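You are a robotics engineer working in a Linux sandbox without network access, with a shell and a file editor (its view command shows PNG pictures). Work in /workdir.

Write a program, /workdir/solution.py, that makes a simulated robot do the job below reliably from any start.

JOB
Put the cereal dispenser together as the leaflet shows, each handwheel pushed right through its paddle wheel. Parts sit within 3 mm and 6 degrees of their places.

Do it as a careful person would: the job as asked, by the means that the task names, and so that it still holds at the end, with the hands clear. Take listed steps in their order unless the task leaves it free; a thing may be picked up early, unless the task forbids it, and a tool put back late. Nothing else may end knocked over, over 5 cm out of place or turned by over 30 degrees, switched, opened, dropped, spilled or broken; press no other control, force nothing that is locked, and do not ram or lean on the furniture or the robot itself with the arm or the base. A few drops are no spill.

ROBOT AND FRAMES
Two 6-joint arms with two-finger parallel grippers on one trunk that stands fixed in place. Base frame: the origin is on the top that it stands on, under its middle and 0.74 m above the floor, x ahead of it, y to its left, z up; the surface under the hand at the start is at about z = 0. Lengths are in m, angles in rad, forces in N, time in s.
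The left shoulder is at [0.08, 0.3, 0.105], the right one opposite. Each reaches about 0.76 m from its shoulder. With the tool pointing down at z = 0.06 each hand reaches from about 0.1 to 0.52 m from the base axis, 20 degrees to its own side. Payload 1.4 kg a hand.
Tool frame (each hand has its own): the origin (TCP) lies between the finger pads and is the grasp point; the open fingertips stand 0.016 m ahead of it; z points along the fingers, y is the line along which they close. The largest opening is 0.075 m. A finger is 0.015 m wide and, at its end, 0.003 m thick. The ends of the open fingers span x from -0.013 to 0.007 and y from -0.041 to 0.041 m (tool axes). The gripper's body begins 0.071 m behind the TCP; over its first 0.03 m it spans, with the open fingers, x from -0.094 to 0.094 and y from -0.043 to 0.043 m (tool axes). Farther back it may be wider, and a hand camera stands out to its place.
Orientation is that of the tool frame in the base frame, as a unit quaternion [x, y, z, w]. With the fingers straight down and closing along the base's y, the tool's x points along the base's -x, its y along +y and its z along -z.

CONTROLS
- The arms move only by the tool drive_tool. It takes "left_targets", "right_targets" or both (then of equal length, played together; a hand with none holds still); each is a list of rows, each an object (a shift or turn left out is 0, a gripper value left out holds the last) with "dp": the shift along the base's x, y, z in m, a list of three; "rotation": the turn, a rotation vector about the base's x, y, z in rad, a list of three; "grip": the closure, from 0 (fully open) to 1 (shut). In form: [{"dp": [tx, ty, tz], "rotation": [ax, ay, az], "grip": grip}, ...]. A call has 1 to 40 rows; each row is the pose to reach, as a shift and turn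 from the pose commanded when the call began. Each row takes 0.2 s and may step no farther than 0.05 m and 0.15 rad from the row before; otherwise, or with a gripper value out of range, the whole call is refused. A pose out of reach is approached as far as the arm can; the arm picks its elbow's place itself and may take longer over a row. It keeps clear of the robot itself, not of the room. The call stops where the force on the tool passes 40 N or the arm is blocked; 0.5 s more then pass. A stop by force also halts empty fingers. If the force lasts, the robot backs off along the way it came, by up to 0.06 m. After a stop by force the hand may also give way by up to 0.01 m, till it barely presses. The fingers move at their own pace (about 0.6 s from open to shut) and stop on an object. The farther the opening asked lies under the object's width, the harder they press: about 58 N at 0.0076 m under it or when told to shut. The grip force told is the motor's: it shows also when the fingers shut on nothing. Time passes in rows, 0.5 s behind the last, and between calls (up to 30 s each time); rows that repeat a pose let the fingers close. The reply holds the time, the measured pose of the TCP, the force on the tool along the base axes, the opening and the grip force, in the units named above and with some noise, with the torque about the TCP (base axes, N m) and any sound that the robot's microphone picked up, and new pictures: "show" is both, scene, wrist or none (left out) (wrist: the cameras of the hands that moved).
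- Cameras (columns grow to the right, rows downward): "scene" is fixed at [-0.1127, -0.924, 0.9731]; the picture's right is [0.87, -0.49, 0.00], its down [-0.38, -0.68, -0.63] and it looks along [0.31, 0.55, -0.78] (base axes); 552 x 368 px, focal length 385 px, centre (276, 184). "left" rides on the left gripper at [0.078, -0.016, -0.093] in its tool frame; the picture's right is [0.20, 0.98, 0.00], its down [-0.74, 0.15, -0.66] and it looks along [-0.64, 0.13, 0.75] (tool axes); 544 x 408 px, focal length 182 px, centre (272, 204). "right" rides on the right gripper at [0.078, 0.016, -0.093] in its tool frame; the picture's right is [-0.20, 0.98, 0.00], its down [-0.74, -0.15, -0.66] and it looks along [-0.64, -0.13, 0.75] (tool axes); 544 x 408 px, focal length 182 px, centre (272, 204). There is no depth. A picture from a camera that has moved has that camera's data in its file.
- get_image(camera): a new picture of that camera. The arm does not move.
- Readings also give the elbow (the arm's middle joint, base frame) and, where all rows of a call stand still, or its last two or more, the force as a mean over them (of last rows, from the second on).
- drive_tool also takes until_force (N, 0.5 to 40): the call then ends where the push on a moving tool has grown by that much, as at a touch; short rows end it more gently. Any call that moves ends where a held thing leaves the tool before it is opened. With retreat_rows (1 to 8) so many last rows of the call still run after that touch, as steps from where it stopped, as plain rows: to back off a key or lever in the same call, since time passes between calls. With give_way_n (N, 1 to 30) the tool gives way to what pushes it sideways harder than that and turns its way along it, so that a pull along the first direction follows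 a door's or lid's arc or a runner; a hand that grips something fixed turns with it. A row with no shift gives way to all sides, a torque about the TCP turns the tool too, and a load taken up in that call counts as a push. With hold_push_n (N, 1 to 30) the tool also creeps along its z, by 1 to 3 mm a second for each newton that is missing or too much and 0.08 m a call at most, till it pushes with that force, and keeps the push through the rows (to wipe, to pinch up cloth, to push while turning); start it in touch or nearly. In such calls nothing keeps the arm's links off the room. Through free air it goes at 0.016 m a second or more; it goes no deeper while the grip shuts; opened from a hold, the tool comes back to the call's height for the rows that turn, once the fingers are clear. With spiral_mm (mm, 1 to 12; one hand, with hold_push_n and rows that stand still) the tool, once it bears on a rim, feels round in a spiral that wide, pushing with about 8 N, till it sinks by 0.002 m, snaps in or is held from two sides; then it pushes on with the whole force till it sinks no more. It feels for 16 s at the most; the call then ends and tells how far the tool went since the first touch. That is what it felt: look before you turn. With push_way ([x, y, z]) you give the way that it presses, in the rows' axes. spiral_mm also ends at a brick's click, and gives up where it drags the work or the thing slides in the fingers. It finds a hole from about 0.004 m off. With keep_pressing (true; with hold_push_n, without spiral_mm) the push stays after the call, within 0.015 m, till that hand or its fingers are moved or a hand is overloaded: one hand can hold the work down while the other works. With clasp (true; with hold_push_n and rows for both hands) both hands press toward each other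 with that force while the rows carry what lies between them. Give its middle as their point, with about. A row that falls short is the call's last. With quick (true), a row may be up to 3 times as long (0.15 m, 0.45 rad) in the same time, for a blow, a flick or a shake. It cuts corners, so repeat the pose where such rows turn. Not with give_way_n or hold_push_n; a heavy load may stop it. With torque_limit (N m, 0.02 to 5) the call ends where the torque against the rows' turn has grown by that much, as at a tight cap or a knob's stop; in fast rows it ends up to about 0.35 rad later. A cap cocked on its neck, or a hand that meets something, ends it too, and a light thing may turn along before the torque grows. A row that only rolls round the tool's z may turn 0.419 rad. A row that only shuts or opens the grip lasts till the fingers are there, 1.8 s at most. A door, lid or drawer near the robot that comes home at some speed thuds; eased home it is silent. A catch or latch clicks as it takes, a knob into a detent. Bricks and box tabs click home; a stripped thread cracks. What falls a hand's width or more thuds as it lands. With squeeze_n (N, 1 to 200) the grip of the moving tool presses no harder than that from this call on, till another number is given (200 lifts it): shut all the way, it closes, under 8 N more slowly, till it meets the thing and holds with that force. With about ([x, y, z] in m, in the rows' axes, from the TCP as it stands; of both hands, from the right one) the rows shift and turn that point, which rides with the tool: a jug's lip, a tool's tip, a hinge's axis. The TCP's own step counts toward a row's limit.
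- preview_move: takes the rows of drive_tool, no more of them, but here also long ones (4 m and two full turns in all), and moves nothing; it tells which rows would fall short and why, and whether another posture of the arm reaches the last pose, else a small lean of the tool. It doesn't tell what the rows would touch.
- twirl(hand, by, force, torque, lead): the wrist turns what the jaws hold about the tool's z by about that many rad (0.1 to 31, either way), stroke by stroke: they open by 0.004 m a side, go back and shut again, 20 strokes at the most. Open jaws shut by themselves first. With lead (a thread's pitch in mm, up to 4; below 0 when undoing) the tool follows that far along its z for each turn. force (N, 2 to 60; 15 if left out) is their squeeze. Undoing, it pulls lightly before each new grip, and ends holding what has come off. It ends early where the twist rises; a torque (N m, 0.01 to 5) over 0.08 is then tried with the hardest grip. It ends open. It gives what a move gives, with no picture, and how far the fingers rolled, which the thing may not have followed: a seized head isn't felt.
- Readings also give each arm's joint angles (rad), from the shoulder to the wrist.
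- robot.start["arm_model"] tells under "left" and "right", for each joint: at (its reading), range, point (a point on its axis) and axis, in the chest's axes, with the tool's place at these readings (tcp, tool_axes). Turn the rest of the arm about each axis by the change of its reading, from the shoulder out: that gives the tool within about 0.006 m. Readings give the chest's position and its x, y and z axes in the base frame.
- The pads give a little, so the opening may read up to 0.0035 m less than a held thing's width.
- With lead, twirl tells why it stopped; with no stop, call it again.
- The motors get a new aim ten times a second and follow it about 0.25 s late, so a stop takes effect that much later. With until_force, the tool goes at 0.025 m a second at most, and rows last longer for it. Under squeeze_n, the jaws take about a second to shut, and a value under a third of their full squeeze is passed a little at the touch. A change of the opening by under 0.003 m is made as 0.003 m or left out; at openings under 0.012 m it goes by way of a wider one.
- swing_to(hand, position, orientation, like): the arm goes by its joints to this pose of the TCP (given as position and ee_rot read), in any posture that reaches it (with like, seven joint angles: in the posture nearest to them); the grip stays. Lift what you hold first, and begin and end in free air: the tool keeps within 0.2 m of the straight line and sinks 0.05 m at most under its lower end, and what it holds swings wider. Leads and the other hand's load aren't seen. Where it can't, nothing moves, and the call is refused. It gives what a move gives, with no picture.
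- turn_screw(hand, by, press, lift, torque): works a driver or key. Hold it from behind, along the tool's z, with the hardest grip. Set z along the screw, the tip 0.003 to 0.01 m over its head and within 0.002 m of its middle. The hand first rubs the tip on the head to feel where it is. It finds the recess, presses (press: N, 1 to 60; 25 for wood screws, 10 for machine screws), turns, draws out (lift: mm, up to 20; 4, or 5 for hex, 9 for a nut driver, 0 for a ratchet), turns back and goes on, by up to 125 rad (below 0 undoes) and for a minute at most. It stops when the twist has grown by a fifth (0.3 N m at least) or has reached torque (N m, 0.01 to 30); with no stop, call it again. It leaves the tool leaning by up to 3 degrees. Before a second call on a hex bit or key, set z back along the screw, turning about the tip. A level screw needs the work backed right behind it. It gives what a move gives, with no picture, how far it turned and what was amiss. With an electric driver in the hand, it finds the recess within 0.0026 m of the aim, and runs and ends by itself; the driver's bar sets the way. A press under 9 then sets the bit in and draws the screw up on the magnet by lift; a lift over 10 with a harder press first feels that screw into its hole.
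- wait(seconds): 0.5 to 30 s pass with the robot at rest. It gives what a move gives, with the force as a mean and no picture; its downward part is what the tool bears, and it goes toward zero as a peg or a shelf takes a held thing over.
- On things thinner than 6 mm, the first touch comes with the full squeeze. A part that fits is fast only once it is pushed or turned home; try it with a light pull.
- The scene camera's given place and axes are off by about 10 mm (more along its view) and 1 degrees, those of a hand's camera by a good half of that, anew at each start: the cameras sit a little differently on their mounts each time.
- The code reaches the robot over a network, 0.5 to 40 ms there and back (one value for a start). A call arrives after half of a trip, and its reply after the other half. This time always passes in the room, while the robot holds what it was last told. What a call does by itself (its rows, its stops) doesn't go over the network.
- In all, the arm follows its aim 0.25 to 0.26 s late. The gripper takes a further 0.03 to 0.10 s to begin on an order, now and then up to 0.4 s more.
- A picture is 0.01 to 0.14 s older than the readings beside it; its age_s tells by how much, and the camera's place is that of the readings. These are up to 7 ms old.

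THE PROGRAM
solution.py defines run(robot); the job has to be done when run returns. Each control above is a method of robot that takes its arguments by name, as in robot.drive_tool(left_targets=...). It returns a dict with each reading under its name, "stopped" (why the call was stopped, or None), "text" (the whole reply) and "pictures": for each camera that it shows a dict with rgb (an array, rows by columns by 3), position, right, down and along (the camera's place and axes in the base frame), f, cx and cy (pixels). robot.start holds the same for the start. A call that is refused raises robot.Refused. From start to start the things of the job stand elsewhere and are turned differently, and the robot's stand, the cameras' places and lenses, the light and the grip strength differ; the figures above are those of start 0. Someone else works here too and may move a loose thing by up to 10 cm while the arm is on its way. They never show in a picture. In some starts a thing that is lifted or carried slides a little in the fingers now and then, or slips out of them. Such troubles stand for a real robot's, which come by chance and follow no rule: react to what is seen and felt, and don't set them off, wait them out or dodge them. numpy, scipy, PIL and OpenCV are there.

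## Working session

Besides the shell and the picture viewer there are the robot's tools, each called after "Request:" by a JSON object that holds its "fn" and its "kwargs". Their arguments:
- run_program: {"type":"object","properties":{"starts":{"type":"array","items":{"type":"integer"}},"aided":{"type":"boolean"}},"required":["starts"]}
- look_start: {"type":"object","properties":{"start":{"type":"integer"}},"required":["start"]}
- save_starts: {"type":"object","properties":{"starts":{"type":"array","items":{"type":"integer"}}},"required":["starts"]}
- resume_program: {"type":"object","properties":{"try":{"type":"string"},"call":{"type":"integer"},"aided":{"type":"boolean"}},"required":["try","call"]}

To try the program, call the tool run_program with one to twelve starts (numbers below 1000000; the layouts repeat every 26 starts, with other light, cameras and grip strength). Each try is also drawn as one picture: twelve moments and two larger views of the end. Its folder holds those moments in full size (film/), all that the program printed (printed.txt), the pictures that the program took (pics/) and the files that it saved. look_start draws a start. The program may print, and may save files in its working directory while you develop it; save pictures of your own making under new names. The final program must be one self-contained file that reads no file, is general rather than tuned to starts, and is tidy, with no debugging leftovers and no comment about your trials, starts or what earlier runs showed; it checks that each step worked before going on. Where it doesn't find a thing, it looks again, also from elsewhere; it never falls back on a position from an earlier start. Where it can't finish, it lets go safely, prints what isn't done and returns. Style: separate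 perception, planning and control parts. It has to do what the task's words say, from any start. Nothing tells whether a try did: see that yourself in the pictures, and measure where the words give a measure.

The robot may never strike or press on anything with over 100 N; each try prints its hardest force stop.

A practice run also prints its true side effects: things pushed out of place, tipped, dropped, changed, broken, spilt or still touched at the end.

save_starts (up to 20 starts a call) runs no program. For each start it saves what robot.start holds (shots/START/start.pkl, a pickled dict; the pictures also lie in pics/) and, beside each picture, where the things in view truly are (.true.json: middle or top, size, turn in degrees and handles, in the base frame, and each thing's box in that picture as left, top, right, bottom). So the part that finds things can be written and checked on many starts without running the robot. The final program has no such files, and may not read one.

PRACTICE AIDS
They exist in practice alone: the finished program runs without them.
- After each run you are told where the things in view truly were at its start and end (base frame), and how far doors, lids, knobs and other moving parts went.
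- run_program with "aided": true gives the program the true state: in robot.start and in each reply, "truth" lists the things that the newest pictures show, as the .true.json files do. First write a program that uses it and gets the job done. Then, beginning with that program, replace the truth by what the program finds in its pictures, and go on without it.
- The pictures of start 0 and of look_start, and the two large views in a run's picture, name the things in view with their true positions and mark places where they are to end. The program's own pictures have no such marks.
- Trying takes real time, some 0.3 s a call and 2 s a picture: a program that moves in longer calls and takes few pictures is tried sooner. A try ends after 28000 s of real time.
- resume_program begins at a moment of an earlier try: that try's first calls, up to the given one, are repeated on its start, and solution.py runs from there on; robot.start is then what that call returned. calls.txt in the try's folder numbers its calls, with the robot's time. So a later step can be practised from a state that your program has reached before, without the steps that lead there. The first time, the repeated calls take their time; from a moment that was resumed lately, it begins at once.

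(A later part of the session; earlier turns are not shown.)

```bash
cd /workdir; X="CHECKPOINT" N=70 W=190 tools/lg 060_start323 40 150 | grep -v misfit;  X="CHECKPOINT" N=30 W=250 tools/lg 060_start320 44 90 | grep -v misfit;  X="CHECKPOINT" N=40 W=250 tools/lg 060_start325 155 237 | grep -v misfit
```

```text
/workdir/runs/060_start323
 40 86 look right ho 0.49/454
 41 90 glide err [ 1.2 -0.9 5.5] [ 0.2 -1. 0. ] F [2.0, -0.7, 0.9]
 42 93 glide err [ 1.2 -0.8 0.3] [-0.1 -0.3 -0.1] F [1.0, 0.6, 0.5]
 43 94 grip 0 -> 2.4
 44 96 glide err [ -5.2 -1. -10.4] [-0.3 1.8 0.1] F [-1.2, -0.1, -2.8]
 45 96 look right ho 0.55/439
 47 102 look scene 
 48 102 look right ho 0.55/440
 50 107 look right ho 0.57/440
 51 111 glide err [ 1.5 -1.3 3.4] [-0.6 -0.2 -0. ] F [1.5, -1.4, 0.0]
 53 113 grip 15 -> 14.5
 54 117 glide err [ 1.8 -2.6 6.8] [-1.4 -0.8 0.1] F [-2.5, 3.4, -2.2]
 55 117 look right ho 0.56/444
 55 117 DONE hopper T [531.8 186.1 65. ] yaw -42 tilt 0 z [0.0, 0.13] bel [ 3. -2. -3.] st [0.212, -0.204]
 55 117 MOVE stand right 0.7 [ 0.31 -0.18] [ 57. -2. 113. 58. 107. 58.] [ 47. 11. 99. 55. 104. 45.] plan 0s
 57 122 look right st 0.54/293
 59 126 look right st 0.52/798
 60 132 glide err [ 0.4 -1.8 3.4] [-0.2 -0.8 0.2] F [-1.1, 0.8, -0.1]
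 61 135 glide err [ 0.4 -0.3 0.6] [-0.2 -0.3 -0. ] F [-0.9, 0.6, -1.1]
 62 136 grip 0 -> 17.8
 63 137 glide err [-0.2 0.2 0. ] [ 0.1 0. -0.1] F [-0.8, -0.2, 0.4]
 64 137 look right st 0.52/640
 73 148 glide err [-70.8 -16.5 0.3] [-0.7 3.7 -0.2] F [-26.4, -5.5, 15.9]
 74 148 look right st 0.52/641
 76 151 grip 30 -> 29.9
 77 155 glide err [ 1.8 1.5 -0.3] [-0.1 -0. -0.2] F [2.9, 2.3, 2.3]
 78 155 look right st 0.50/808
 78 155 DONE stand T [ 0. 0. 65.] yaw 0 tilt 0 z [0.0, 0.13] bel [ 0. -0. 2.] st [0.218, -0.206]
 78 155 MOVE stand right 0.7 [ 0.31 -0.18] [ 56. -3. 113. 57. 106. 55.] [ 47. 11. 99. 55. 104. 45.] plan 0s
 80 159 look right st 0.52/801
 81 164 glide err [-0.2 0.1 2.1] [ 0.3 -0.2 -0.3] F [0.2, 0.1, 0.4]
 82 167 glide err [-0.1 -0.1 -1. ] [-0.1 0. -0.3] F [0.1, 0.2, -0.7]
 83 168 grip 0 -> 17.8
 84 169 glide err [ 0.4 -0.4 -0. ] [ 0. 0.1 -0.2] F [-1.0, 2.0, 1.2]
 85 169 look right st 0.51/637
 95 181 glide err [-72. -16. -0.1] [-0. 3.4 -0.2] F [-28.5, -3.1, 17.2]
 96 181 look right st 0.51/636
 98 184 grip 30 -> 29.9
 99 188 glide err [ 2.4 2.3 -0.4] [ 0.2 -0.1 -0. ] F [-0.3, 0.5, -0.2]
100 188 look right st 0.51/793
100 188 DONE stand T [ 0. 0. 65.] yaw 0 tilt 0 z [0.0, 0.13] bel [ 0. -0. 2.] st [0.218, -0.206]
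100 188 MOVE stand right 0.7 [ 0.31 -0.18] [ 56. -3. 113. 57. 106. 55.] [ 47. 11. 99. 55. 104. 45.] plan 0s
102 192 look right st 0.51/798
103 197 glide err [-0.9 -0.7 0.3] [-0.1 -0. 0. ] F [0.1, 0.6, -0.6]
104 198 grip 0 -> 17.8
105 200 glide err [-0. 0.1 -0. ] [-0.1 0.1 -0.1] F [0.4, 0.3, 0.4]
106 200 look right st 0.51/643
115 210 glide err [-71.2 -16.4 1.8] [ 0.2 3.7 -0.3] F [-25.4, -2.9, 16.2]
116 210 look right st 0.51/643
118 214 grip 30 -> 29.9
119 218 glide err [ 1. 0.2 -1.2] [ 0. -0.1 0.1] F [-0.9, -1.6, -1.4]
120 218 look right st 0.51/819
120 218 DONE stand T [ 0. 0. 65.] yaw 0 tilt 0 z [0.0, 0.13] bel [ 0. -0. 2.] st [0.218, -0.206]
120 218 MOVE stand right 0.7 [ 0.31 -0.18] [ 56. -3. 113. 57. 106. 55.] [ 47. 11. 99. 55. 104. 45.] plan 0s
122 221 look right st 0.51/804
123 227 glide err [-0.6 -0.5 1.3] [ 0.2 -0.2 -0.1] F [0.5, -1.7, -1.1]
124 228 grip 0 -> 17.8
125 229 glide err [-0.4 0.3 -0. ] [-0.2 0.1 -0. ] F [0.4, 0.7, 0.2]
126 229 look right st 0.51/647
135 240 glide err [-70.9 -16.3 1.3] [-0. 3.9 -0.3] F [-25.9, -4.7, 16.7]
136 240 look right st 0.51/644
138 243 grip 30 -> 29.9
139 248 glide err [ 1.6 1.2 -1.5] [ 0.1 -0.2 0.1] F [-0.8, -0.8, -0.1]
140 248 look right st 0.50/815
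140 248 DONE stand T [ 0. 0. 65.] yaw 0 tilt 0 z [0.0, 0.13] bel [-0. -0. 2.] st [0.219, -0.207]
140 248 MOVE tray right 0.2 seat [-61. 21. 102. 55. 90. -62.] [ 47. -15. 136. 57. 90. -43.] plan 1s
142 255 look right tr 0.62/213
144 259 look right tr 0.63/286
145 265 glide err [ 0.1 0.7 -0.4] [0.4 0.3 0. ] F [0.4, -2.1, 0.0]
146 266 grip 0 -> 2.2
/workdir/runs/060_start320
 44 95 grip 0 -> 17.9
 45 96 glide err [ 0. -0.3 -0.1] [ 0.1 0. -0.2] F [1.0, 0.0, 1.9]
 46 96 look right st 0.50/450
 58 111 TEXT stopped in row 3 (right hand): the arm was blocked; the commanded pose is now the measured one stops so far: 1 | stopped in row 3 (right hand): the arm was blocked; the commanded pose is now the measured one
 58 111 TROUBLE the right arm stopped in row 3 (right hand): the arm was blocked; the commanded pose is now the measured one T [ 0. 0. 65.] yaw 0 tilt 0 z [0.0, 0.13] bel [ 0. -0. 2.] st [0.225, -0.204]
 59 111 look right st 0.48/522
 60 111 look right st 0.48/520
 62 114 grip 30 -> 29.9
 63 114 look scene 
 63 114 MOVE stand right 0.2 [ 0.31 -0.2 ] [ 56. -3. 113. 61. 97. 45.] [43. 11. 98. 61. 95. 34.] plan 0s
 65 118 look right st 0.54/680
 67 122 look right st 0.52/776
 68 128 glide err [ 0.7 -0.8 -0.4] [ 0. -0.3 -0.2] F [-1.2, 0.1, -0.5]
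 69 130 grip 0 -> 17.9
 70 131 glide err [-0. 0. 0.] [0.1 0. 0. ] F [-1.0, -0.4, -0.6]
 71 131 look right st 0.50/626
 89 153 glide err [ 3. -3.8 -0.4] [-1.1 -0.4 0.2] F [-9.6, -5.4, -0.3]
 90 153 look right st 0.51/621
/workdir/runs/060_start325
155 406 grip 0 -> 17.9
156 408 glide err [-0.1 0. 0.1] [ 0. 0. -0.1] F [-1.3, -1.0, 0.3]
157 408 look right st 0.48/456
170 423 TEXT stopped in row 3 (right hand): the arm was blocked; the commanded pose is now the measured one stops so far: 1 | stopped in row 3 (right hand): the arm was blocked; the commanded pose is now the measured one
170 423 TROUBLE the right arm stopped in row 3 (right hand): the arm was blocked; the commanded pose is now the measured one T [ 0. 0. 65.] yaw 0 tilt 0 z [0.0, 0.13] bel [ 0. -0. 2.] st [0.272, -0.201]
171 423 look right st 0.47/416
172 423 look right st 0.48/430
174 426 grip 30 -> 29.9
175 426 look scene 
177 432 look right 
179 437 look right 
181 442 look right 
184 452 look left 
185 452 look scene 
188 462 FOUND chute right [ 170. -411. 33.] T [ 174. -166. 33.] yaw -26 tilt 0 z [0.0, 0.066] bel [-0. 1. -0.] st [0.286, -0.2]
188 462 look right +ch 0.50/277
190 467 look right 
192 470 look right 
195 480 look left 
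196 480 look scene 
198 483 look left 
201 493 look right 
203 499 look right 
206 507 look left !st 0.31/183 !ho 0.30/112
207 507 look scene 
210 516 look right 
213 525 look left 
213 525 MOVE stand right 0.9 [ 0.33 -0.2 ] [ 49. -2. 113. 52. 101. 34.] [ 44. 6. 105. 52. 101. 34.] plan 7s
216 535 look right st 0.48/642
218 538 FOUND chute right [199. -9. 33.] T [-210. -44.5 33. ] yaw -22 tilt 0 z [0.0, 0.066] bel [ 1. -0. 0.] st [0.286, -0.2]
218 538 look right st 0.46/803 +ch 0.55/241
219 542 glide err [-2.1 0.4 -1.3] [-0.2 0.6 -0.1] F [-0.6, -0.4, -2.6]
220 542 look right st 0.47/754
221 548 glide err [-1.5 0.3 1.4] [ 0.2 -0. 0.2] F [-0.6, -0.4, 0.0]
222 550 glide err [0.2 1.1 0.8] [ 0.4 -0.1 -0. ] F [-1.7, -3.0, -1.4]
223 552 grip 0 -> 17.9
224 553 glide err [0.3 0.2 0.1] [ 0.1 0. -0.1] F [-0.3, 0.8, -0.2]
225 553 look right st 0.50/582
232 562 glide err [-2.8 1.8 -2.1] [ 1. 1.2 -2. ] F [-16.3, 1.5, 1.8]
233 562 look right st 0.48/549
```

```bash
cd /workdir; X="CHECKPOINT" N=40 W=250 tools/lg 060_start317 112 140; cat src/j_room.py
```

```text
/workdir/runs/060_start317
119 250 glide err [21.7 4.1 -1.5] [ 0.8 -4.6 -1.9] F [-4.3, -2.0, -11.1]
120 250 look right st 0.46/631
122 253 grip 30 -> 30.0
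123 257 glide err [ 2.3 1.4 -1.5] [ 0.2 -0.5 -0. ] F [-0.7, -0.2, -1.7]
124 257 look right st 0.47/796
124 257 DONE stand T [ 0. 0. 65.] yaw 0 tilt 0 z [0.0, 0.13] bel [ 0. -0. 2.] st [0.315, -0.317]
124 257 MOVE tray right 0.3 seat [-77. 40. 71. 66. 90. 97.] [-16. -5. 127. 56. 90. 68.] plan 8s
126 272 look right tr 0.58/178
128 277 look right tr 0.58/180
129 282 TEXT stopped in row 19 (right hand): the force on the tool passed its limit at 40 N (the readings are from after the stop); the commanded pose is now the measured one stops so far: 1, the hardest at 40 N | stopped in row 19 (right hand): the 
131 283 grip 30 -> 30.0
132 287 glide err [-1. 2.8 -5.1] [ 0.7 0.3 -0. ] F [-1.0, 5.9, -2.6]
132 287 TROUBLE the right arm stopped in row 19 (right hand): the force on the tool passed its limit at 40 N (the readings are from after the stop); the commanded pose is now the measured one T [ 432.8 -158.1 10. ] yaw 90 tilt 0 z [0.0, 0.02] bel [ 3
133 287 look scene !grli 0.03/68
135 296 look right 
135 296 MOVE tray right 0.6 seat [-70. 42. 67. 67. 81. -75.] [ -5. 9. 112. 56. 99. 79.] plan 1s
137 300 look right tr 0.57/225
139 304 look right tr 0.56/273
140 311 glide err [ 0.5 1.8 -0.9] [ 0.1 0.2 -0. ] F [1.6, -2.4, 0.4]


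# ======================================================================================
# Planning: keeping clear of the room
# ======================================================================================

FIXTURES = [(at(0, 0, 55), (48, 48, 55)), (at(-45, 0, 250), (45, 30, 150)),
            (at(60, 300, 10), (36, 100, 10)), (at(60, -300, 10), (36, 100, 10)),
            (at(470, 100, 0, rot_y(25 * DEG)) @ at(50, 0, 150), (50, 350, 150))]
FAR_ENOUGH, FINGER_TRUST, TREMOR_ROOM, OVERHEAD = 0.06, 6 * MM, 3 * MM, 0.165
FOOT_OFFSET, FOOT_HALF = np.array([0.007, 0, 0]), np.array([0.029, 0.109, 0.062])
OWN_RADII = np.r_[0.047, LINK_RADII[:5] - 4 * MM]
LEVERS = np.array([0.5, 0.5, 0.4, 0.3, 0.25, 0.15])


class Room:
    """Boxes around the fixtures, the parts of a layout and the arm that rests."""

    def __init__(self, layout, extras):
        boxes = [(pose, np.array(half) * MM, None) for pose, half in FIXTURES + extras]
        boxes += [(pose @ frame(centre), half, part) for part, pose in layout.items() for centre, half in part.kind.shape.boxes]
        poses, self.halves, self.owners = (np.array(column) for column in zip(*boxes))
        self.centres, self.axes = poses[:, :3, 3], poses[:, :3, :3]
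        self.reach = (np.abs(self.axes) @ self.halves[..., None])[..., 0] + FAR_ENOUGH

    def gaps(self, points, trusted=()):
        """Each point's distance from the nearest box; the trusted parts count as a little farther off."""
        flat = points.reshape(-1, 3)
        near = np.all((self.centres + self.reach > flat.min(0)) & (self.centres - self.reach < flat.max(0)), 1)
        axes = self.axes[near].transpose(2, 0, 1)
        local = axes.astype(np.float32) @ flat.T.astype(np.float32) - np.sum(axes * self.centres[near], 2, np.float32)[..., None]
        outside = np.maximum(np.abs(local) - self.halves[near].T[..., None].astype(np.float32), 0)
        distances = np.sqrt(np.sum(outside * outside, 0))
        distances[[owner in trusted for owner in self.owners[near]]] += FINGER_TRUST
        return distances.min(0, initial=1.0).reshape(points.shape[:-1])

    def floor_gaps(self, points, below=0.14, cell=4 * MM):
        """Each point's distance, as seen from above, from the boxes that begin below that height."""
        free = np.ones(np.ceil((TABLE_HIGH - TABLE_LOW) / cell).astype(int)[::-1], np.uint8)
        signs = np.stack(np.meshgrid(*3 * [(-1, 1)]), -1).reshape(-1, 3)
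        for centre, axes, half in zip(self.centres, self.axes, self.halves):
            corners = centre + signs * half @ axes.T
            if corners[:, 2].min() < below:
                cv2.fillConvexPoly(free, cv2.convexHull(np.round((corners[:, :2] - TABLE_LOW) / cell).astype(np.int32)), 0)
        gaps = cv2.distanceTransform(np.pad(free[1:-1, 1:-1], 1), cv2.DIST_L2, 5) * cell
        cells = np.clip(np.round((points[..., :2] - TABLE_LOW) / cell).astype(int), 0, np.array(free.shape[::-1]) - 1)
        return gaps[cells[..., 1], cells[..., 0]]


class Body:
    """An arm in a room, with its opening and the points of what it carries, in the tool's axes."""

    def __init__(self, tool, room, opening, load=np.zeros((0, 3))):
        self.hand, self.spare, self.room, self.laden = tool.hand, tool.spare, room, len(load) > 0
        self.misreading = tool.misreading()
        self.balls = np.concatenate([gripper_balls(tool.hand, opening), np.c_[load, np.full(len(load), 2 * MM)]])

    def own_gaps(self, q):
        """The gaps from the hand to the arm's own shoulder, links and foot; the robot goes by its readings for these."""
        points, axes, tool = arm_chain(self.hand, q - self.misreading)
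        hand, own = carry(tool, self.balls[:, :3]), np.concatenate([points[:, 1:2], link_centres(points, axes)[:, :5]], 1)
        foot = norm(np.maximum(np.abs(hand - (arm_root(self.hand) + FOOT_OFFSET) * [1, 1, 0]) - FOOT_HALF, 0))
        return np.minimum((norm(hand[:, :, None] - own[:, None]) - OWN_RADII).min(2), foot) - self.balls[:, 3] - TREMOR_ROOM

    def clearance(self, q, trusted=None):
        """The least gap to the room and to the arm itself. Fingers may come near the trusted parts and the table."""
        points, axes, tool = arm_chain(self.hand, q)
        hand, radii = carry(tool, self.balls[:, :3]), self.balls[:, 3]
        fingers, rest = hand[:, :FINGER_COUNT], hand[:, FINGER_COUNT:]
        credit = 0.0 if trusted is None else FINGER_TRUST
        gaps = [np.minimum(self.room.gaps(fingers, trusted or ()), fingers[..., 2] + credit) - radii[:FINGER_COUNT],
                np.minimum(self.room.gaps(rest), rest[..., 2]) - radii[FINGER_COUNT:],
                self.room.gaps(link_centres(points, axes)) - LINK_RADII, self.own_gaps(q)]
        return np.minimum(np.concatenate(gaps, 1).min(1), FAR_ENOUGH)


def posture(hand, azimuth, radius, height, pitch):
    """Joint angles that put the tool that far from the shoulder's axis and over the table, leaning outward."""
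    pose = frame(arm_root(hand) * [1, 1, 0], rot_z(azimuth)) @ frame(np.stack([radius, 0 * radius, height], -1), rot_y(-pitch) @ FINGERS_DOWN)
    return joints_for(hand, pose)


def arm_boxes(hand, q):
    """Boxes, as (pose, half sizes in millimetres), around an arm; the robot wants much room at its links."""
    points, axes, tool = arm_chain(hand, q)
    boxes = [(frame(centre), 3 * [radius / MM + 45 - 15 * (k < 3)]) for k, (centre, radius) in enumerate(zip(link_centres(points, axes), LINK_RADII))]
    return boxes + [(frame(arm_root(hand) - 0.03 * UP), (48, 48, 78)), (tool @ at(6, 0, -115), (103, 50, 50)),
                    (tool @ at(-30, 0, -26), (45, 50, 42))]


def between(start, end, spacing):
    shares = np.linspace(0, 1, int(np.abs(end - start) @ LEVERS / spacing) + 2)
    return start + shares[:, None] * (end - start)


def dense(path, spacing):
    return np.concatenate([between(a, b, spacing)[:-1] for a, b in zip(path, path[1:])] + [path[-1:]])


class Route:
    """Finds a way between two postures. An empty hand keeps over the height of all loose things where it can."""

    def __init__(self, body, start, goal):
        self.body, self.ends, self.climb = body, np.array([start, goal]), 0.0
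        self.end_gaps, self.end_tools = body.clearance(self.ends), tool_pose(body.hand, self.ends)

    def lay_nodes(self, random):
        """Postures near each end, and travelling postures in between."""
        body, tools = self.body, self.end_tools
        nearby = [shifted(tool, height * way) for tool in tools for way in (UP, -tool[:3, 2])
                  for height in (0.015, 0.03, 0.05, 0.08, 0.11)]
        for tool in tools:
            sizes = random.uniform(0.1, 1, (130, 1))
            shifts = sizes * (0.13 * UP + 0.05 * random.normal(size=(130, 3)))
            twists = Rotation.from_rotvec(sizes * 0.25 * random.normal(size=(130, 3))).as_matrix()
            nearby += list(frame(tool[:3, 3] + shifts, twists @ tool[:3, :3]))
        radius, height, pitch = np.meshgrid(np.arange(0.13, 0.42, 0.07), np.arange(0.07, 0.45, 0.06), np.arange(0, 61, 20) * DEG)
        levels = posture(body.hand, 0.0, radius.ravel(), height.ravel(), pitch.ravel())
        nodes, groups = [joints_for(body.hand, np.array(nearby))], [-1 - np.arange(len(nearby))]
        for heading in self.ends[:, 0]:
            for roll in self.ends[:, 5]:
                nodes.append(np.c_[np.full(len(levels), heading), levels[:, 1:5], np.full(len(levels), roll)])
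                groups.append(np.arange(len(levels)))
        usable = body.spare(np.concatenate(nodes)) > 0.07
        self.nodes, self.groups = np.concatenate(nodes)[usable], np.concatenate(groups)[usable]

    def slack(self, q, margin):
        """The clearance beyond the margin, which shrinks toward the two ends."""
        travel = np.abs(q[:, None] - self.ends) @ LEVERS
        gaps = self.body.clearance(q) - np.minimum((self.end_gaps - 3 * MM + 0.06 * travel).min(1), margin)
        places, ends = tool_pose(self.body.hand, q)[:, :3, 3], self.end_tools[:, :3, 3]
        lowest = (ends[:, 2] - 0.05 + self.climb * norm(places[:, None, :2] - ends[:, :2])).min(1)
        return np.minimum(gaps, places[:, 2] - np.minimum(lowest, OVERHEAD))

    def is_straight(self, margin):
        return self.passable(*self.ends, margin)

    def passable(self, a, b, margin):
        q = between(a, b, 0.015)
        return all(len(part) == 0 or self.slack(part, margin).min() >= 0 for part in (q[2::4], q))

    def search(self, margin, patience=120):
        clear = self.slack(self.nodes, margin) >= 0
        nodes, groups = np.concatenate([self.ends, self.nodes[clear]]), np.r_[-1000, -1001, self.groups[clear]]
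        places = tool_pose(self.body.hand, nodes)[:, :3, 3]
        lengths = norm((nodes[:, None] - nodes) * LEVERS) + norm(places[:, None] - places)
        linked = (np.argsort(np.argsort(lengths, 1), 1) < 12) | (groups[:, None] == groups)
        lengths, checked = (lengths + 0.01) * (linked | linked.T), set()
        for _ in range(patience):
            before = dijkstra(csr_matrix(lengths), indices=1, return_predecessors=True)[1]
            if before[0] < 0:
                break
            path = [0]
            while path[-1] != 1:
                path.append(before[path[-1]])
            failed = [(a, b) for a, b in zip(path, path[1:])
                      if (a, b) not in checked and not self.passable(nodes[a], nodes[b], margin)]
            if not failed:
                return self.shortened(list(nodes[path]), margin)
            checked.update(zip(path, path[1:]))
            for a, b in failed:
                lengths[a, b] = lengths[b, a] = 0
        return None

    def shortened(self, path, margin):
        for k in range(len(path) - 2):
            for skip in range(len(path) - 1, k + 1, -1):
                if self.passable(path[k], path[skip], margin):
                    del path[k + 1:skip]
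                    break

    def find(self, rounds=4):
        """The way with the widest margin, or None. Each further round lays other nodes and asks for a little less."""
        random = np.random.default_rng(0)
        for least in np.linspace(0.006, 0.003, rounds):
            self.lay_nodes(random)
            for self.climb, margin in ((1.4, 0.028), (0.0, 0.028), (0.0, 0.018), (0.0, 0.01), (0.0, least))[self.body.laden:]:
                path = self.ends if self.is_straight(margin) else self.search(margin)
                if path is not None:
                    return path
        return None
```

```bash
cd /workdir; export OMP_NUM_THREADS=1; grep -E "^13[0-9]" runs/060_start317/log.txt | cut -c180-420 | grep . ; cat tools/mvs.py; cat tools/relook.py | head -50; python3 tools/relook.py 060_start317 126,128,137,139 1 fit
```

```text
e measured one T [ 432.8 -158.1   10. ] yaw 90 tilt 0 z [0.0, 0.02] bel [ 3.  2. -1.] st [0.315, -0.317]
import pickle,numpy as np,sys,glob
f=open(min(glob.glob('/workdir/runs/%s*'%sys.argv[1]),key=len)+'/moves.pkl','rb')
while True:
    try: n,kw,r=pickle.load(f)
    except EOFError: break
    if int(sys.argv[2])<=n<=int(sys.argv[3]):
        h='left' if 'left_targets' in kw else 'right'
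        print(n,h,len(kw[h+'_targets']),np.round(r[h+'_position'],4),r[h+'_contact_force'],r[h+'_torque'],r[h+'_finger_gap'],np.round(np.array(r[h+'_joint angles'])*57.3,0),(r['stopped'] or '')[:30])
        if len(sys.argv)>4: print(np.round([np.r_[t['dp']]*1000 for t in kw[h+'_targets']]).astype(int).tolist())
"""relook.py run n[,n..] [scale] [box] : redo looks offline and draw them"""
exec(open('/workdir/tools/dev.py').read())
def load(run,n):
    f=glob.glob(f'/workdir/runs/{run}/look_{n}_*.pkl')[-1] if str(n).isdigit() else f'/workdir/runs/{run}/look_{n}.pkl'
    r=loads(open(f,'rb').read())
    if r[2]['rgb'].ndim<3: r[2]['rgb']=cv2.imdecode(r[2]['rgb'],1)
    return r
def redo(run,n):
    W,cam,pic,watched,T=load(run,n); tried={}; fol=Sight.follow
    def fol2(s,part,w):
        f=fol(s,part,w); tried[part]=f; return f
    Sight.follow=fol2; s=Eyes(None,W).study(cam,pic,watched); Sight.follow=fol
    tried.update(s.fits); return W,s,tried,watched,T
if __name__=='__main__':
    run=min(glob.glob('/workdir/runs/%s*'%sys.argv[1]),key=len).split('/')[-1]; ims=[]
    sc=float(sys.argv[3]) if len(sys.argv)>3 else 1
    box=None if len(sys.argv)<5 else 'fit' if sys.argv[4]=='fit' else [int(v) for v in sys.argv[4].split(',')]
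    for n in sys.argv[2].split(','):
        W,s,tried,watched,T=redo(run,n)
        print(n,' '.join('%s%s %.2f/%d'%('' if p in s.fits else '!',short(p),f.support,f.size) for p,f in tried.items() if f.size))
        fs=[f for p,f in tried.items() if box!='fit' or p is watched[0]]
        ims.append(draw(s.view,fs if not os.environ.get('RAW') or box=='fit' else [],sc,box,text=n))
    sheet(ims,int(os.environ.get('COLS',min(len(ims),3 if sc!=1 else 2))))
126 grli 0.68/91 grha 0.66/100 ch 0.59/123 pawh 0.48/207 tr 0.58/178
128 grli 0.71/72 grha 0.58/129 ch 0.53/175 pawh 0.47/215 tr 0.58/180
137 ch 0.71/52 grli 0.59/95 grha 0.62/81 pawh 0.54/284 st 0.43/339 ho 0.53/101 tr 0.57/225
139 grha 0.64/94 grli 0.53/83 !st 0.33/91 ho 0.54/219 tr 0.56/273
```

```bash
cd /workdir; export OMP_NUM_THREADS=1; python3 tools/mvs.py 060_start317 125 133 rows; python3 tools/relook.py 060_start317 126,128,137,139 1; grep -n "^129 \|^128 " runs/060_start317/calls.txt | cut -c1-300
```

```text
125 right 34 [ 0.1982 -0.6839  0.1124] [-2.2, 7.5, -3.2] [-0.05, 0.06, 0.12] 0.03 [-75.  23.   0.  79.  71.  92.  96.] 
[[-3, 5, 17], [-8, 10, 34], [-5, 2, 44], [5, -13, 36], [12, -29, 37], [17, -44, 37], [22, -60, 37], [26, -77, 38], [29, -94, 38], [31, -111, 39], [32, -129, 39], [32, -146, 40], [31, -164, 40], [28, -183, 41], [25, -201, 41], [20, -219, 42], [14, -238, 43], [7, -256, 43], [-2, -273, 44], [-12, -291, 45], [-23, -308, 45], [-36, -324, 46], [-50, -340, 47], [-65, -355, 47], [-81, -369, 48], [-99, -381, 49], [-117, -393, 50], [-128, -411, 47], [-121, -432, 31], [-116, -453, 11], [-111, -474, -11], [-107, -487, -30], [-105, -495, -40], [-105, -495, -40]]
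127 right 20 [ 0.2059 -0.7185  0.0429] [0.6, 0.3, -0.4] [-0.02, 0.02, -0.01] 0.03 [-76.  41.   0.  67.  74.  92.  97.] 
[[0, -3, -12], [2, -12, -28], [4, -22, -49], [5, -28, -64], [5, -32, -74], [4, -26, -90], [6, -33, -64], [7, -39, -36], [6, -33, -65], [4, -25, -92], [5, -33, -67], [7, -38, -41], [6, -33, -65], [4, -27, -88], [5, -33, -67], [6, -37, -46], [6, -33, -65], [4, -28, -84], [6, -36, -50], [5, -33, -66]]
129 right 26 [ 0.2071 -0.7163  0.02  ] [-0.4, 0.4, -0.5] [-0.03, -0.02, -0.02] 0.03 [-75.  42.   0.  71.  70.  93.  98.] stopped in row 19 (right hand)
[[-1, 7, -21], [1, 1, -1], [3, -5, 20], [1, 1, -6], [-1, 8, -32], [1, 1, -11], [3, -5, 11], [1, 1, -16], [-1, 8, -42], [1, 1, -19], [3, -6, 4], [1, 1, -23], [-2, 9, -48], [1, 1, -22], [3, -6, 6], [1, 0, -20], [-1, 8, -45], [1, 1, -22], [3, -5, 3], [1, 0, -20], [-1, 7, -41], [1, 1, -22], [3, -4, -1], [0, 6, -38], [2, -4, -5], [1, 1, -21]]
130 right 1 [ 0.2071 -0.7163  0.0201] [0.0, 0.8, -0.2] [-0.03, -0.03, 0.01] 0.03 [-75.  42.   0.  71.  70.  93.  98.] 
[[0, 0, 0]]
131 right 1 [ 0.2071 -0.7163  0.0201] [-0.7, -0.2, 0.2] [0.01, 0.02, 0.02] 0.03 [-75.  42.   0.  71.  70.  93.  98.] 
[[0, 0, 0]]
132 right 18 [ 0.206  -0.7159  0.041 ] [-1.0, 5.9, -2.6] [-0.07, 0.01, -0.01] 0.03 [-75.  42.   0.  66.  76.  93.  98.] 
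[[-2, 7, -17], [0, -1, 8], [2, -7, 35], [0, -1, 12], [-2, 6, -9], [0, -1, 17], [1, -7, 43], [0, -2, 21], [-2, 5, -1], [0, -2, 25], [1, -8, 51], [0, -2, 24], [-3, 6, -2], [0, -1, 23], [1, -7, 48], [0, -3, 29], [-1, 2, 11], [0, -2, 26]]
126 grli 0.68/91 grha 0.66/100 ch 0.59/123 pawh 0.48/207 tr 0.58/178
128 grli 0.71/72 grha 0.58/129 ch 0.53/175 pawh 0.47/215 tr 0.58/180
137 ch 0.71/52 grli 0.59/95 grha 0.62/81 pawh 0.54/284 st 0.43/339 ho 0.53/101 tr 0.57/225
139 grha 0.64/94 grli 0.53/83 !st 0.33/91 ho 0.54/219 tr 0.56/273
128:128 277.3 s get_image
129:129 281.8 s drive_tool
```

View /workdir/view/a.png

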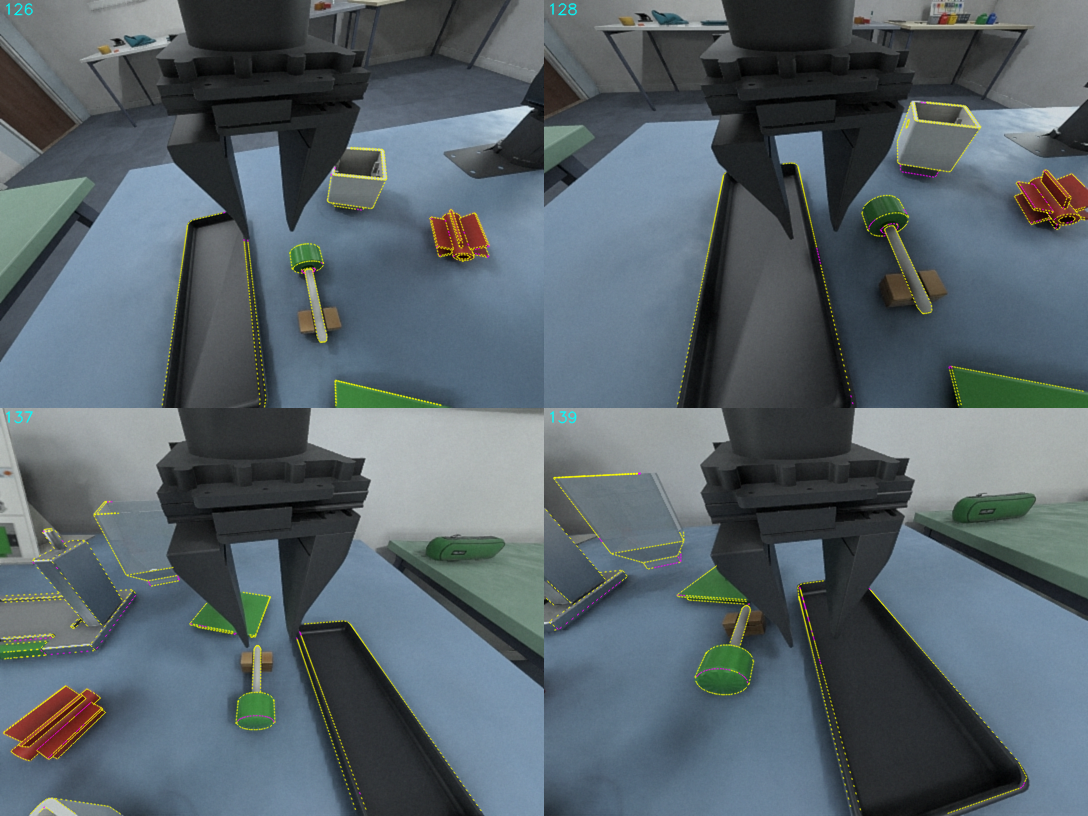

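```bash
cd /workdir; export OMP_NUM_THREADS=1; cat src/c_arm.py | sed -n 1,75p; python3 tools/mvs.py 060_start323 64 75; python3 tools/mvs.py 060_start320 46 90;  python3 tools/mvs.py 060_start317 95 120
```

```text
# ======================================================================================
# The arms' geometry
# ======================================================================================

SIDES = {"right": 1, "left": -1}
LOWER = np.array([-2.583, -1.535, 0.035, -1.535, 0.035, -2.059])
UPPER = np.array([3.019, 2.059, 3.054, 1.535, 3.106, 2.059])
UPPER_ARM, FOREARM, WRIST_DROP = 0.264, np.array([0.245, 0.0, 0.06]), 0.074
WRIST_TO_TOOL = np.array([-0.044, 0.0, -0.1662])
FINGERS_DOWN = np.diag([-1.0, 1.0, -1.0])
WIDEST = 0.075

FINGER_BALLS = np.array([  # x, distance outside the pad, z, radius
    (3.5, 1.5, 13.5, 2.5), (-3, 1.5, 13.5, 2.5), (-9, 2, 8, 3), (3, 2.5, 3, 3.5), (-16, 3, -2, 4),
    (1, 4.5, -12, 5.5), (-25, 4.5, -12, 5.5), (-2, 8, -29, 9), (-21, 8, -29, 9), (-40, 8, -31, 9),
    (-6, 12, -54, 13), (-32, 12, -54, 13), (-58, 12, -56, 13), (-82, 12, -67, 13)]) * MM
BODY_BALLS = np.array(  # x, y toward the camera's side, z, radius
    [(x, y, -84, 16) for x in (-8, -44, -80) for y in (-33, 0, 33)]
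    + [(-44, 0, -115, 33), (-44, 0, -145, 33), (5, 5, -121, 11), (32, 9, -116, 11), (58, 13, -110, 11),
       (87, 17, -103, 22)]) * MM
LINK_RADII = np.array([38, 36, 36, 44, 36, 34, 34, 34, 38, 40, 36]) * MM
FINGER_COUNT = 2 * len(FINGER_BALLS)


def arm_root(hand):
    return np.array([0.06, -0.3 * SIDES[hand], 0.105])


def arm_chain(hand, q):
    """A point on each joint's axis, the axes, and the tool's pose."""
    s, q = SIDES[hand], np.moveaxis(q, -1, 0)
    turn = rot_z(s * q[0])
    shoulder = arm_root(hand) + 0.02 * turn[..., 0]
    elbow = shoulder + UPPER_ARM * (turn @ rot_y(q[1]))[..., 2]
    wrist = elbow + turn @ rot_y(q[1] + q[2] - np.pi / 2) @ FOREARM
    pitched = turn @ rot_y(q[1] + q[2] + q[3] - np.pi)
    knuckle = wrist - WRIST_DROP * pitched[..., 2]
    rolled = pitched @ rot_x(-s * (q[4] - np.pi / 2)) @ rot_z(-s * q[5])
    points = np.stack([shoulder - 0.02 * turn[..., 0], shoulder, elbow, wrist, knuckle, knuckle], -2)
    axes = np.stack([s * turn[..., 2]] + 3 * [turn[..., 1]] + [-s * pitched[..., 0], -s * rolled[..., 2]], -2)
    return points, axes, frame(knuckle + rolled @ WRIST_TO_TOOL, rolled @ FINGERS_DOWN)


def tool_pose(hand, q):
    return arm_chain(hand, q)[2]


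def jacobian(hand, q, pose):
    """The twist of a pose that rides on the tool, in its own axes, for a turn of each joint."""
    points, axes, _ = arm_chain(hand, q)
    return np.r_[(np.cross(axes, pose[:3, 3] - points) @ pose[:3, :3]).T, (axes @ pose[:3, :3]).T]


def joints_for(hand, pose):
    """Joint angles for a tool pose, with the elbow up; the elbow is straight beyond the arm's length."""
    s, rolled = SIDES[hand], pose[..., :3, :3] @ FINGERS_DOWN
    x, y, z = np.moveaxis(pose[..., :3, 3] - rolled @ WRIST_TO_TOOL - arm_root(hand), -1, 0)
    heading = np.arctan2(y, x)
    local = rot_z(-heading) @ rolled
    lean = np.arcsin(np.clip(-local[..., 1, 2], -1, 1))
    pitch, roll = np.arctan2(local[..., 0, 2], local[..., 2, 2]), np.arctan2(local[..., 1, 0], local[..., 1, 1])
    out, up = np.hypot(x, y) - 0.02 + WRIST_DROP * np.sin(pitch), z + WRIST_DROP * np.cos(pitch)
    forearm = norm(FOREARM)
    cosine = np.clip((out ** 2 + up ** 2 - UPPER_ARM ** 2 - forearm ** 2) / (2 * UPPER_ARM * forearm), -1, 1)
    bend = np.arccos(cosine)
    shoulder = np.arctan2(out, up) - np.arctan2(forearm * np.sin(bend), UPPER_ARM + forearm * cosine)
    elbow = bend + np.arctan2(FOREARM[2], FOREARM[0])
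    return np.stack([s * heading, shoulder, elbow, pitch + np.pi - shoulder - elbow, np.pi / 2 - s * lean, -s * roll], -1)


def joint_room(q):
    """How far the joints are from their stops, the elbow from being straight and the wrist from locking."""
    stops = np.minimum(q - LOWER, UPPER - q).min(-1)
65 right 3 [ 0.2288 -0.0863  0.0892] [-6.5, -1.8, 0.1] [-0.05, -0.61, -0.18] 0.0178 [ 55.  -2.   0. 114.  61. 108.  60.] 
66 right 3 [ 0.2315 -0.0859  0.091 ] [-10.9, -4.4, 0.3] [0.29, -0.7, -0.36] 0.0178 [ 53.  -0.   0. 112.  62. 106.  58.] 
67 right 3 [ 0.2328 -0.0856  0.0915] [-12.8, -4.4, 2.1] [0.43, -0.64, -0.6] 0.0178 [ 53.   0.   0. 111.  62. 105.  58.] 
68 right 3 [ 0.2333 -0.0852  0.0916] [-15.5, -6.0, 4.6] [0.82, -0.64, -0.78] 0.0178 [ 53.   0.   0. 111.  63. 105.  57.] 
69 right 3 [ 0.2336 -0.0845  0.0914] [-16.1, -5.9, 7.0] [0.88, -0.42, -0.89] 0.0178 [ 53.   0.   0. 111.  62. 105.  57.] 
70 right 3 [ 0.234  -0.0842  0.0914] [-18.6, -6.1, 9.0] [0.9, -0.39, -1.07] 0.0178 [ 53.   1.   0. 111.  62. 105.  57.] 
71 right 3 [ 0.2344 -0.0838  0.0912] [-19.2, -5.2, 12.1] [0.9, -0.25, -1.16] 0.0178 [ 53.   1.   0. 111.  62. 105.  57.] 
72 right 3 [ 0.2362 -0.0847  0.0907] [-23.6, -7.4, 15.0] [1.26, -0.22, -1.12] 0.0183 [ 52.   1.   0. 110.  62. 105.  55.] 
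73 right 3 [ 0.2376 -0.0849  0.0897] [-26.4, -5.5, 15.9] [0.87, -0.14, -1.25] 0.0183 [ 52.   1.   0. 110.  62. 105.  54.] 
75 right 7 [ 0.2335 -0.0879  0.0919] [-2.3, -0.9, -1.2] [0.69, -0.67, -0.18] 0.018 [ 52.   1.   0. 110.  63. 104.  55.] 
47 right 3 [ 0.2473 -0.3324  0.0919] [-8.1, 1.6, -0.2] [-0.08, -0.74, 0.02] 0.0179 [ -8. -18.   0. 126.  62.  88. -18.] 
48 right 3 [ 0.2483 -0.3313  0.0919] [-10.2, 1.6, 0.4] [-0.5, -0.85, 0.21] 0.0179 [ -7. -16.   0. 125.  63.  88. -18.] 
49 right 3 [ 0.2487 -0.3314  0.0919] [-11.3, 1.8, 0.5] [-0.49, -0.79, 0.3] 0.0179 [ -7. -16.   0. 125.  63.  88. -18.] 
50 right 3 [ 0.249  -0.3319  0.0919] [-13.0, 1.7, 2.2] [-0.53, -0.69, 0.37] 0.0179 [ -7. -15.   0. 124.  63.  88. -18.] 
51 right 3 [ 0.2496 -0.331   0.0917] [-14.6, 0.3, 3.0] [-0.27, -0.62, 0.45] 0.0179 [ -7. -15.   0. 124.  63.  88. -18.] 
52 right 3 [ 0.25   -0.3316  0.0919] [-16.6, 1.2, 5.1] [-0.37, -0.57, 0.53] 0.0179 [ -7. -15.   0. 124.  63.  88. -18.] 
53 right 3 [ 0.2505 -0.3312  0.092 ] [-14.7, -0.7, 5.7] [-0.35, -0.46, 0.56] 0.0179 [ -7. -15.   0. 124.  63.  88. -17.] 
54 right 3 [ 0.2507 -0.3311  0.092 ] [-15.9, 0.4, 6.9] [-0.32, -0.21, 0.7] 0.0179 [ -7. -15.   0. 124.  63.  88. -17.] 
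55 right 3 [ 0.2512 -0.3323  0.0919] [-17.5, 1.5, 8.5] [-0.35, -0.12, 0.67] 0.0179 [ -7. -15.   0. 124.  63.  88. -17.] 
56 right 3 [ 0.2515 -0.3316  0.0919] [-19.5, 1.9, 8.4] [-0.29, -0.17, 0.77] 0.0179 [ -7. -15.   0. 124.  63.  88. -17.] 
57 right 3 [ 0.2523 -0.3313  0.0916] [-20.7, -0.1, 7.9] [-0.3, 0.0, 0.82] 0.0179 [ -7. -15.   0. 124.  63.  88. -17.] 
58 right 3 [ 0.2493 -0.3321  0.0925] [-1.2, 2.0, -0.7] [-0.5, -0.63, 0.2] 0.0179 [ -7. -14.   0. 124.  64.  89. -17.] stopped in row 3 (right hand):
61 right 1 [ 0.2483 -0.3319  0.0921] [-0.8, -0.2, 0.0] [-0.12, -0.27, 0.08] 0.0179 [ -7. -14.   0. 124.  64.  89. -18.] 
62 right 1 [ 0.2483 -0.3322  0.0921] [-1.1, 0.4, 0.1] [-0.03, 0.08, 0.02] 0.0299 [ -7. -14.   0. 124.  64.  89. -18.] 
64 right 16 [ 0.253  -0.1386  0.1672] [-1.8, -4.6, -4.2] [0.13, -0.02, 0.11] 0.045 [ 39.  -8.   0. 101.  73.  96.  28.] 
66 right 15 [ 0.2032 -0.0741  0.1558] [1.6, 2.0, 1.7] [-0.05, 0.04, 0.05] 0.045 [56. -2.  0. 98. 75. 98. 45.] 
68 right 25 [ 0.2011 -0.0737  0.0924] [-1.2, 0.1, -0.5] [-0.03, 0.0, -0.03] 0.045 [ 56.  -2.   0. 113.  60.  98.  45.] 
69 right 1 [ 0.2009 -0.0726  0.0924] [1.0, 2.4, 0.2] [-0.23, 0.08, -0.05] 0.0179 [ 56.  -2.   0. 113.  60.  98.  45.] 
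70 right 5 [ 0.2009 -0.0726  0.0924] [-1.0, -0.4, -0.6] [-0.05, -0.14, -0.06] 0.0179 [ 56.  -2.   0. 113.  60.  98.  45.] 
72 right 3 [ 0.2016 -0.0732  0.092 ] [-9.7, -1.5, -0.2] [-0.23, -0.74, -0.17] 0.0179 [ 56.  -2.   0. 113.  60.  97.  45.] 
73 right 3 [ 0.2092 -0.0716  0.0917] [-11.6, 2.1, 0.8] [-0.88, -0.7, -0.38] 0.0179 [ 54.  -0.   0. 112.  61.  96.  44.] 
74 right 3 [ 0.2194 -0.0701  0.0916] [-10.7, 2.0, -0.8] [-1.02, -0.28, -0.64] 0.0182 [ 52.   2.   0. 110.  61.  94.  43.] 
75 right 3 [ 0.2283 -0.0696  0.0915] [-12.9, 4.0, -0.2] [-1.03, -0.21, -1.08] 0.0185 [ 50.   3.   0. 108.  61.  94.  43.] 
76 right 3 [ 0.2361 -0.0696  0.0915] [-14.0, 3.3, -0.5] [-0.47, 0.19, -1.34] 0.0187 [ 49.   4.   0. 107.  61.  94.  42.] 
77 right 3 [ 0.2406 -0.0714  0.0914] [-13.7, 3.7, -0.3] [-0.26, 0.39, -1.5] 0.019 [ 48.   4.   0. 107.  61.  94.  41.] 
78 right 3 [ 0.2498 -0.0737  0.0913] [-14.6, 1.8, -0.5] [0.22, 0.36, -1.59] 0.0195 [ 47.   5.   0. 106.  60.  94.  38.] 
79 right 3 [ 0.2614 -0.0762  0.0911] [-16.5, -2.1, -0.6] [0.5, 0.42, -1.62] 0.0195 [ 46.   7.   0. 104.  61.  95.  36.] 
80 right 3 [ 0.2744 -0.0782  0.091 ] [-18.2, -2.6, -0.4] [0.79, 0.33, -1.56] 0.019 [ 45.   8.   0. 102.  61.  96.  35.] 
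81 right 3 [ 0.2872 -0.0784  0.0911] [-15.9, -2.8, -2.4] [0.8, 0.49, -1.42] 0.0187 [ 43.  10.   0. 101.  61.  97.  34.] 
82 right 3 [ 0.298  -0.0785  0.0908] [-16.7, -6.5, -1.0] [0.98, 0.53, -1.18] 0.0182 [42. 11.  0. 99. 60. 97. 33.] 
83 right 3 [ 0.2987 -0.0783  0.0908] [-17.1, -6.3, -1.0] [0.95, 0.13, -1.09] 0.0182 [42. 11.  0. 99. 60. 97. 33.] 
84 right 3 [ 0.2996 -0.0779  0.0908] [-17.4, -7.1, -2.3] [0.94, 0.16, -1.09] 0.0182 [42. 12.  0. 99. 60. 97. 33.] 
85 right 3 [ 0.3    -0.0775  0.0908] [-16.7, -9.0, -1.9] [0.97, 0.13, -0.88] 0.0182 [42. 12.  0. 98. 61. 97. 33.] 
86 right 3 [ 0.3005 -0.0771  0.0909] [-15.6, -7.7, -1.9] [0.82, 0.25, -0.85] 0.0182 [42. 12.  0. 98. 60. 97. 33.] 
87 right 3 [ 0.301  -0.0767  0.091 ] [-13.5, -7.9, -2.2] [0.76, 0.32, -0.76] 0.0182 [42. 12.  0. 98. 60. 97. 33.] 
88 right 3 [ 0.3012 -0.0764  0.0911] [-11.2, -6.4, -0.6] [0.72, 0.24, -0.67] 0.0182 [42. 12.  0. 98. 60. 97. 33.] 
89 right 3 [ 0.3013 -0.0759  0.0914] [-9.6, -5.4, -0.3] [0.73, 0.36, -0.62] 0.0182 [42. 12.  0. 98. 60. 97. 33.] 
95 right 10 [ 0.2303 -0.1871  0.0876] [-1.3, -0.2, -0.7] [0.0, 0.03, 0.03] 0.0456 [ 34. -12.   0. 123.  63.  97.  29.] 
96 right 1 [ 0.2303 -0.1858  0.0874] [-0.3, -1.6, -0.6] [0.83, -0.07, 0.03] 0.018 [ 34. -12.   0. 123.  62.  97.  29.] 
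97 right 5 [ 0.2303 -0.1858  0.0874] [-1.2, -1.3, 0.0] [0.33, 0.03, -0.01] 0.018 [ 34. -12.   0. 123.  62.  97.  29.] 
99 right 3 [ 0.2309 -0.1864  0.0875] [-7.8, 0.4, -0.3] [-0.21, -0.43, -0.14] 0.018 [ 33. -12.   0. 123.  62.  96.  28.] 
100 right 3 [ 0.2314 -0.1866  0.088 ] [-11.4, 3.7, 0.4] [-0.71, -0.8, -0.35] 0.018 [ 32. -10.   0. 122.  64.  95.  27.] 
101 right 3 [ 0.2322 -0.1866  0.088 ] [-13.1, 4.5, 1.0] [-0.71, -0.73, -0.54] 0.018 [ 31. -10.   0. 121.  64.  94.  27.] 
102 right 3 [ 0.2331 -0.1864  0.0877] [-12.5, 6.6, 0.7] [-0.78, -0.36, -0.66] 0.018 [ 31.  -9.   0. 121.  64.  94.  26.] 
103 right 3 [ 0.2336 -0.1864  0.0878] [-15.9, 6.7, 1.1] [-0.65, -0.45, -0.92] 0.018 [ 31.  -9.   0. 121.  64.  94.  26.] 
104 right 3 [ 0.2345 -0.1866  0.0877] [-16.6, 7.1, 3.8] [-0.46, -0.31, -0.92] 0.018 [ 31.  -9.   0. 121.  64.  94.  26.] 
105 right 3 [ 0.2395 -0.1873  0.087 ] [-16.9, 7.0, 4.0] [-0.52, -0.1, -1.3] 0.0183 [ 30.  -9.   0. 121.  63.  93.  25.] 
106 right 3 [ 0.2432 -0.1882  0.0871] [-16.4, 8.0, 1.1] [-0.09, 0.27, -1.42] 0.0186 [ 29.  -8.   0. 120.  63.  94.  24.] 
107 right 3 [ 0.2496 -0.1913  0.0871] [-19.6, 6.0, 0.8] [0.27, 0.2, -1.56] 0.0189 [ 28.  -7.   0. 119.  63.  94.  22.] 
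108 right 3 [ 0.2564 -0.194   0.087 ] [-19.2, 5.3, 4.4] [0.42, 0.4, -1.58] 0.0192 [ 27.  -6.   0. 118.  63.  94.  20.] 
109 right 3 [ 0.2691 -0.1976  0.0863] [-14.9, 1.3, 5.9] [1.12, 0.91, -1.46] 0.0192 [ 27.  -5.   0. 117.  61.  95.  17.] 
110 right 3 [ 0.2779 -0.1999  0.086 ] [-18.7, -0.4, 1.8] [1.32, 0.35, -1.4] 0.0189 [ 26.  -4.   0. 117.  60.  96.  16.] 
111 right 3 [ 0.2838 -0.2022  0.0858] [-20.5, -2.9, 4.4] [1.55, 0.32, -1.12] 0.0186 [ 25.  -3.   0. 116.  60.  96.  14.] 
112 right 3 [ 0.286  -0.2025  0.0861] [-18.9, -0.9, -0.8] [1.06, 0.1, -0.96] 0.0186 [ 25.  -3.   0. 115.  60.  96.  13.] 
113 right 3 [ 0.2861 -0.2024  0.0861] [-18.8, -0.3, -2.2] [0.76, 0.22, -0.8] 0.0186 [ 25.  -3.   0. 115.  60.  96.  13.] 
114 right 3 [ 0.2888 -0.2016  0.0857] [-14.7, -0.2, -4.1] [0.8, 0.39, -0.73] 0.0183 [ 25.  -2.   0. 115.  59.  96.  14.] 
115 right 3 [ 0.2896 -0.2012  0.0858] [-14.0, -2.6, -3.8] [0.72, 0.58, -0.54] 0.0183 [ 25.  -2.   0. 115.  59.  96.  14.] 
116 right 3 [ 0.29   -0.2009  0.0859] [-12.0, -3.8, -5.9] [0.81, 0.6, -0.41] 0.0183 [ 25.  -2.   0. 115.  59.  96.  14.] 
117 right 3 [ 0.2903 -0.1997  0.086 ] [-11.3, -5.3, -5.3] [0.91, 0.69, -0.29] 0.0183 [ 25.  -2.   0. 115.  59.  96.  14.] 
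118 right 3 [ 0.2904 -0.1992  0.086 ] [-8.7, -4.8, -5.8] [0.83, 0.87, -0.22] 0.0183 [ 25.  -2.   0. 115.  59.  96.  15.] 
119 right 3 [ 0.306  -0.1919  0.0856] [-4.3, -2.0, -11.1] [0.64, 0.75, -0.44] 0.018 [ 25.  -2.   0. 115.  55.  96.  17.] 
```

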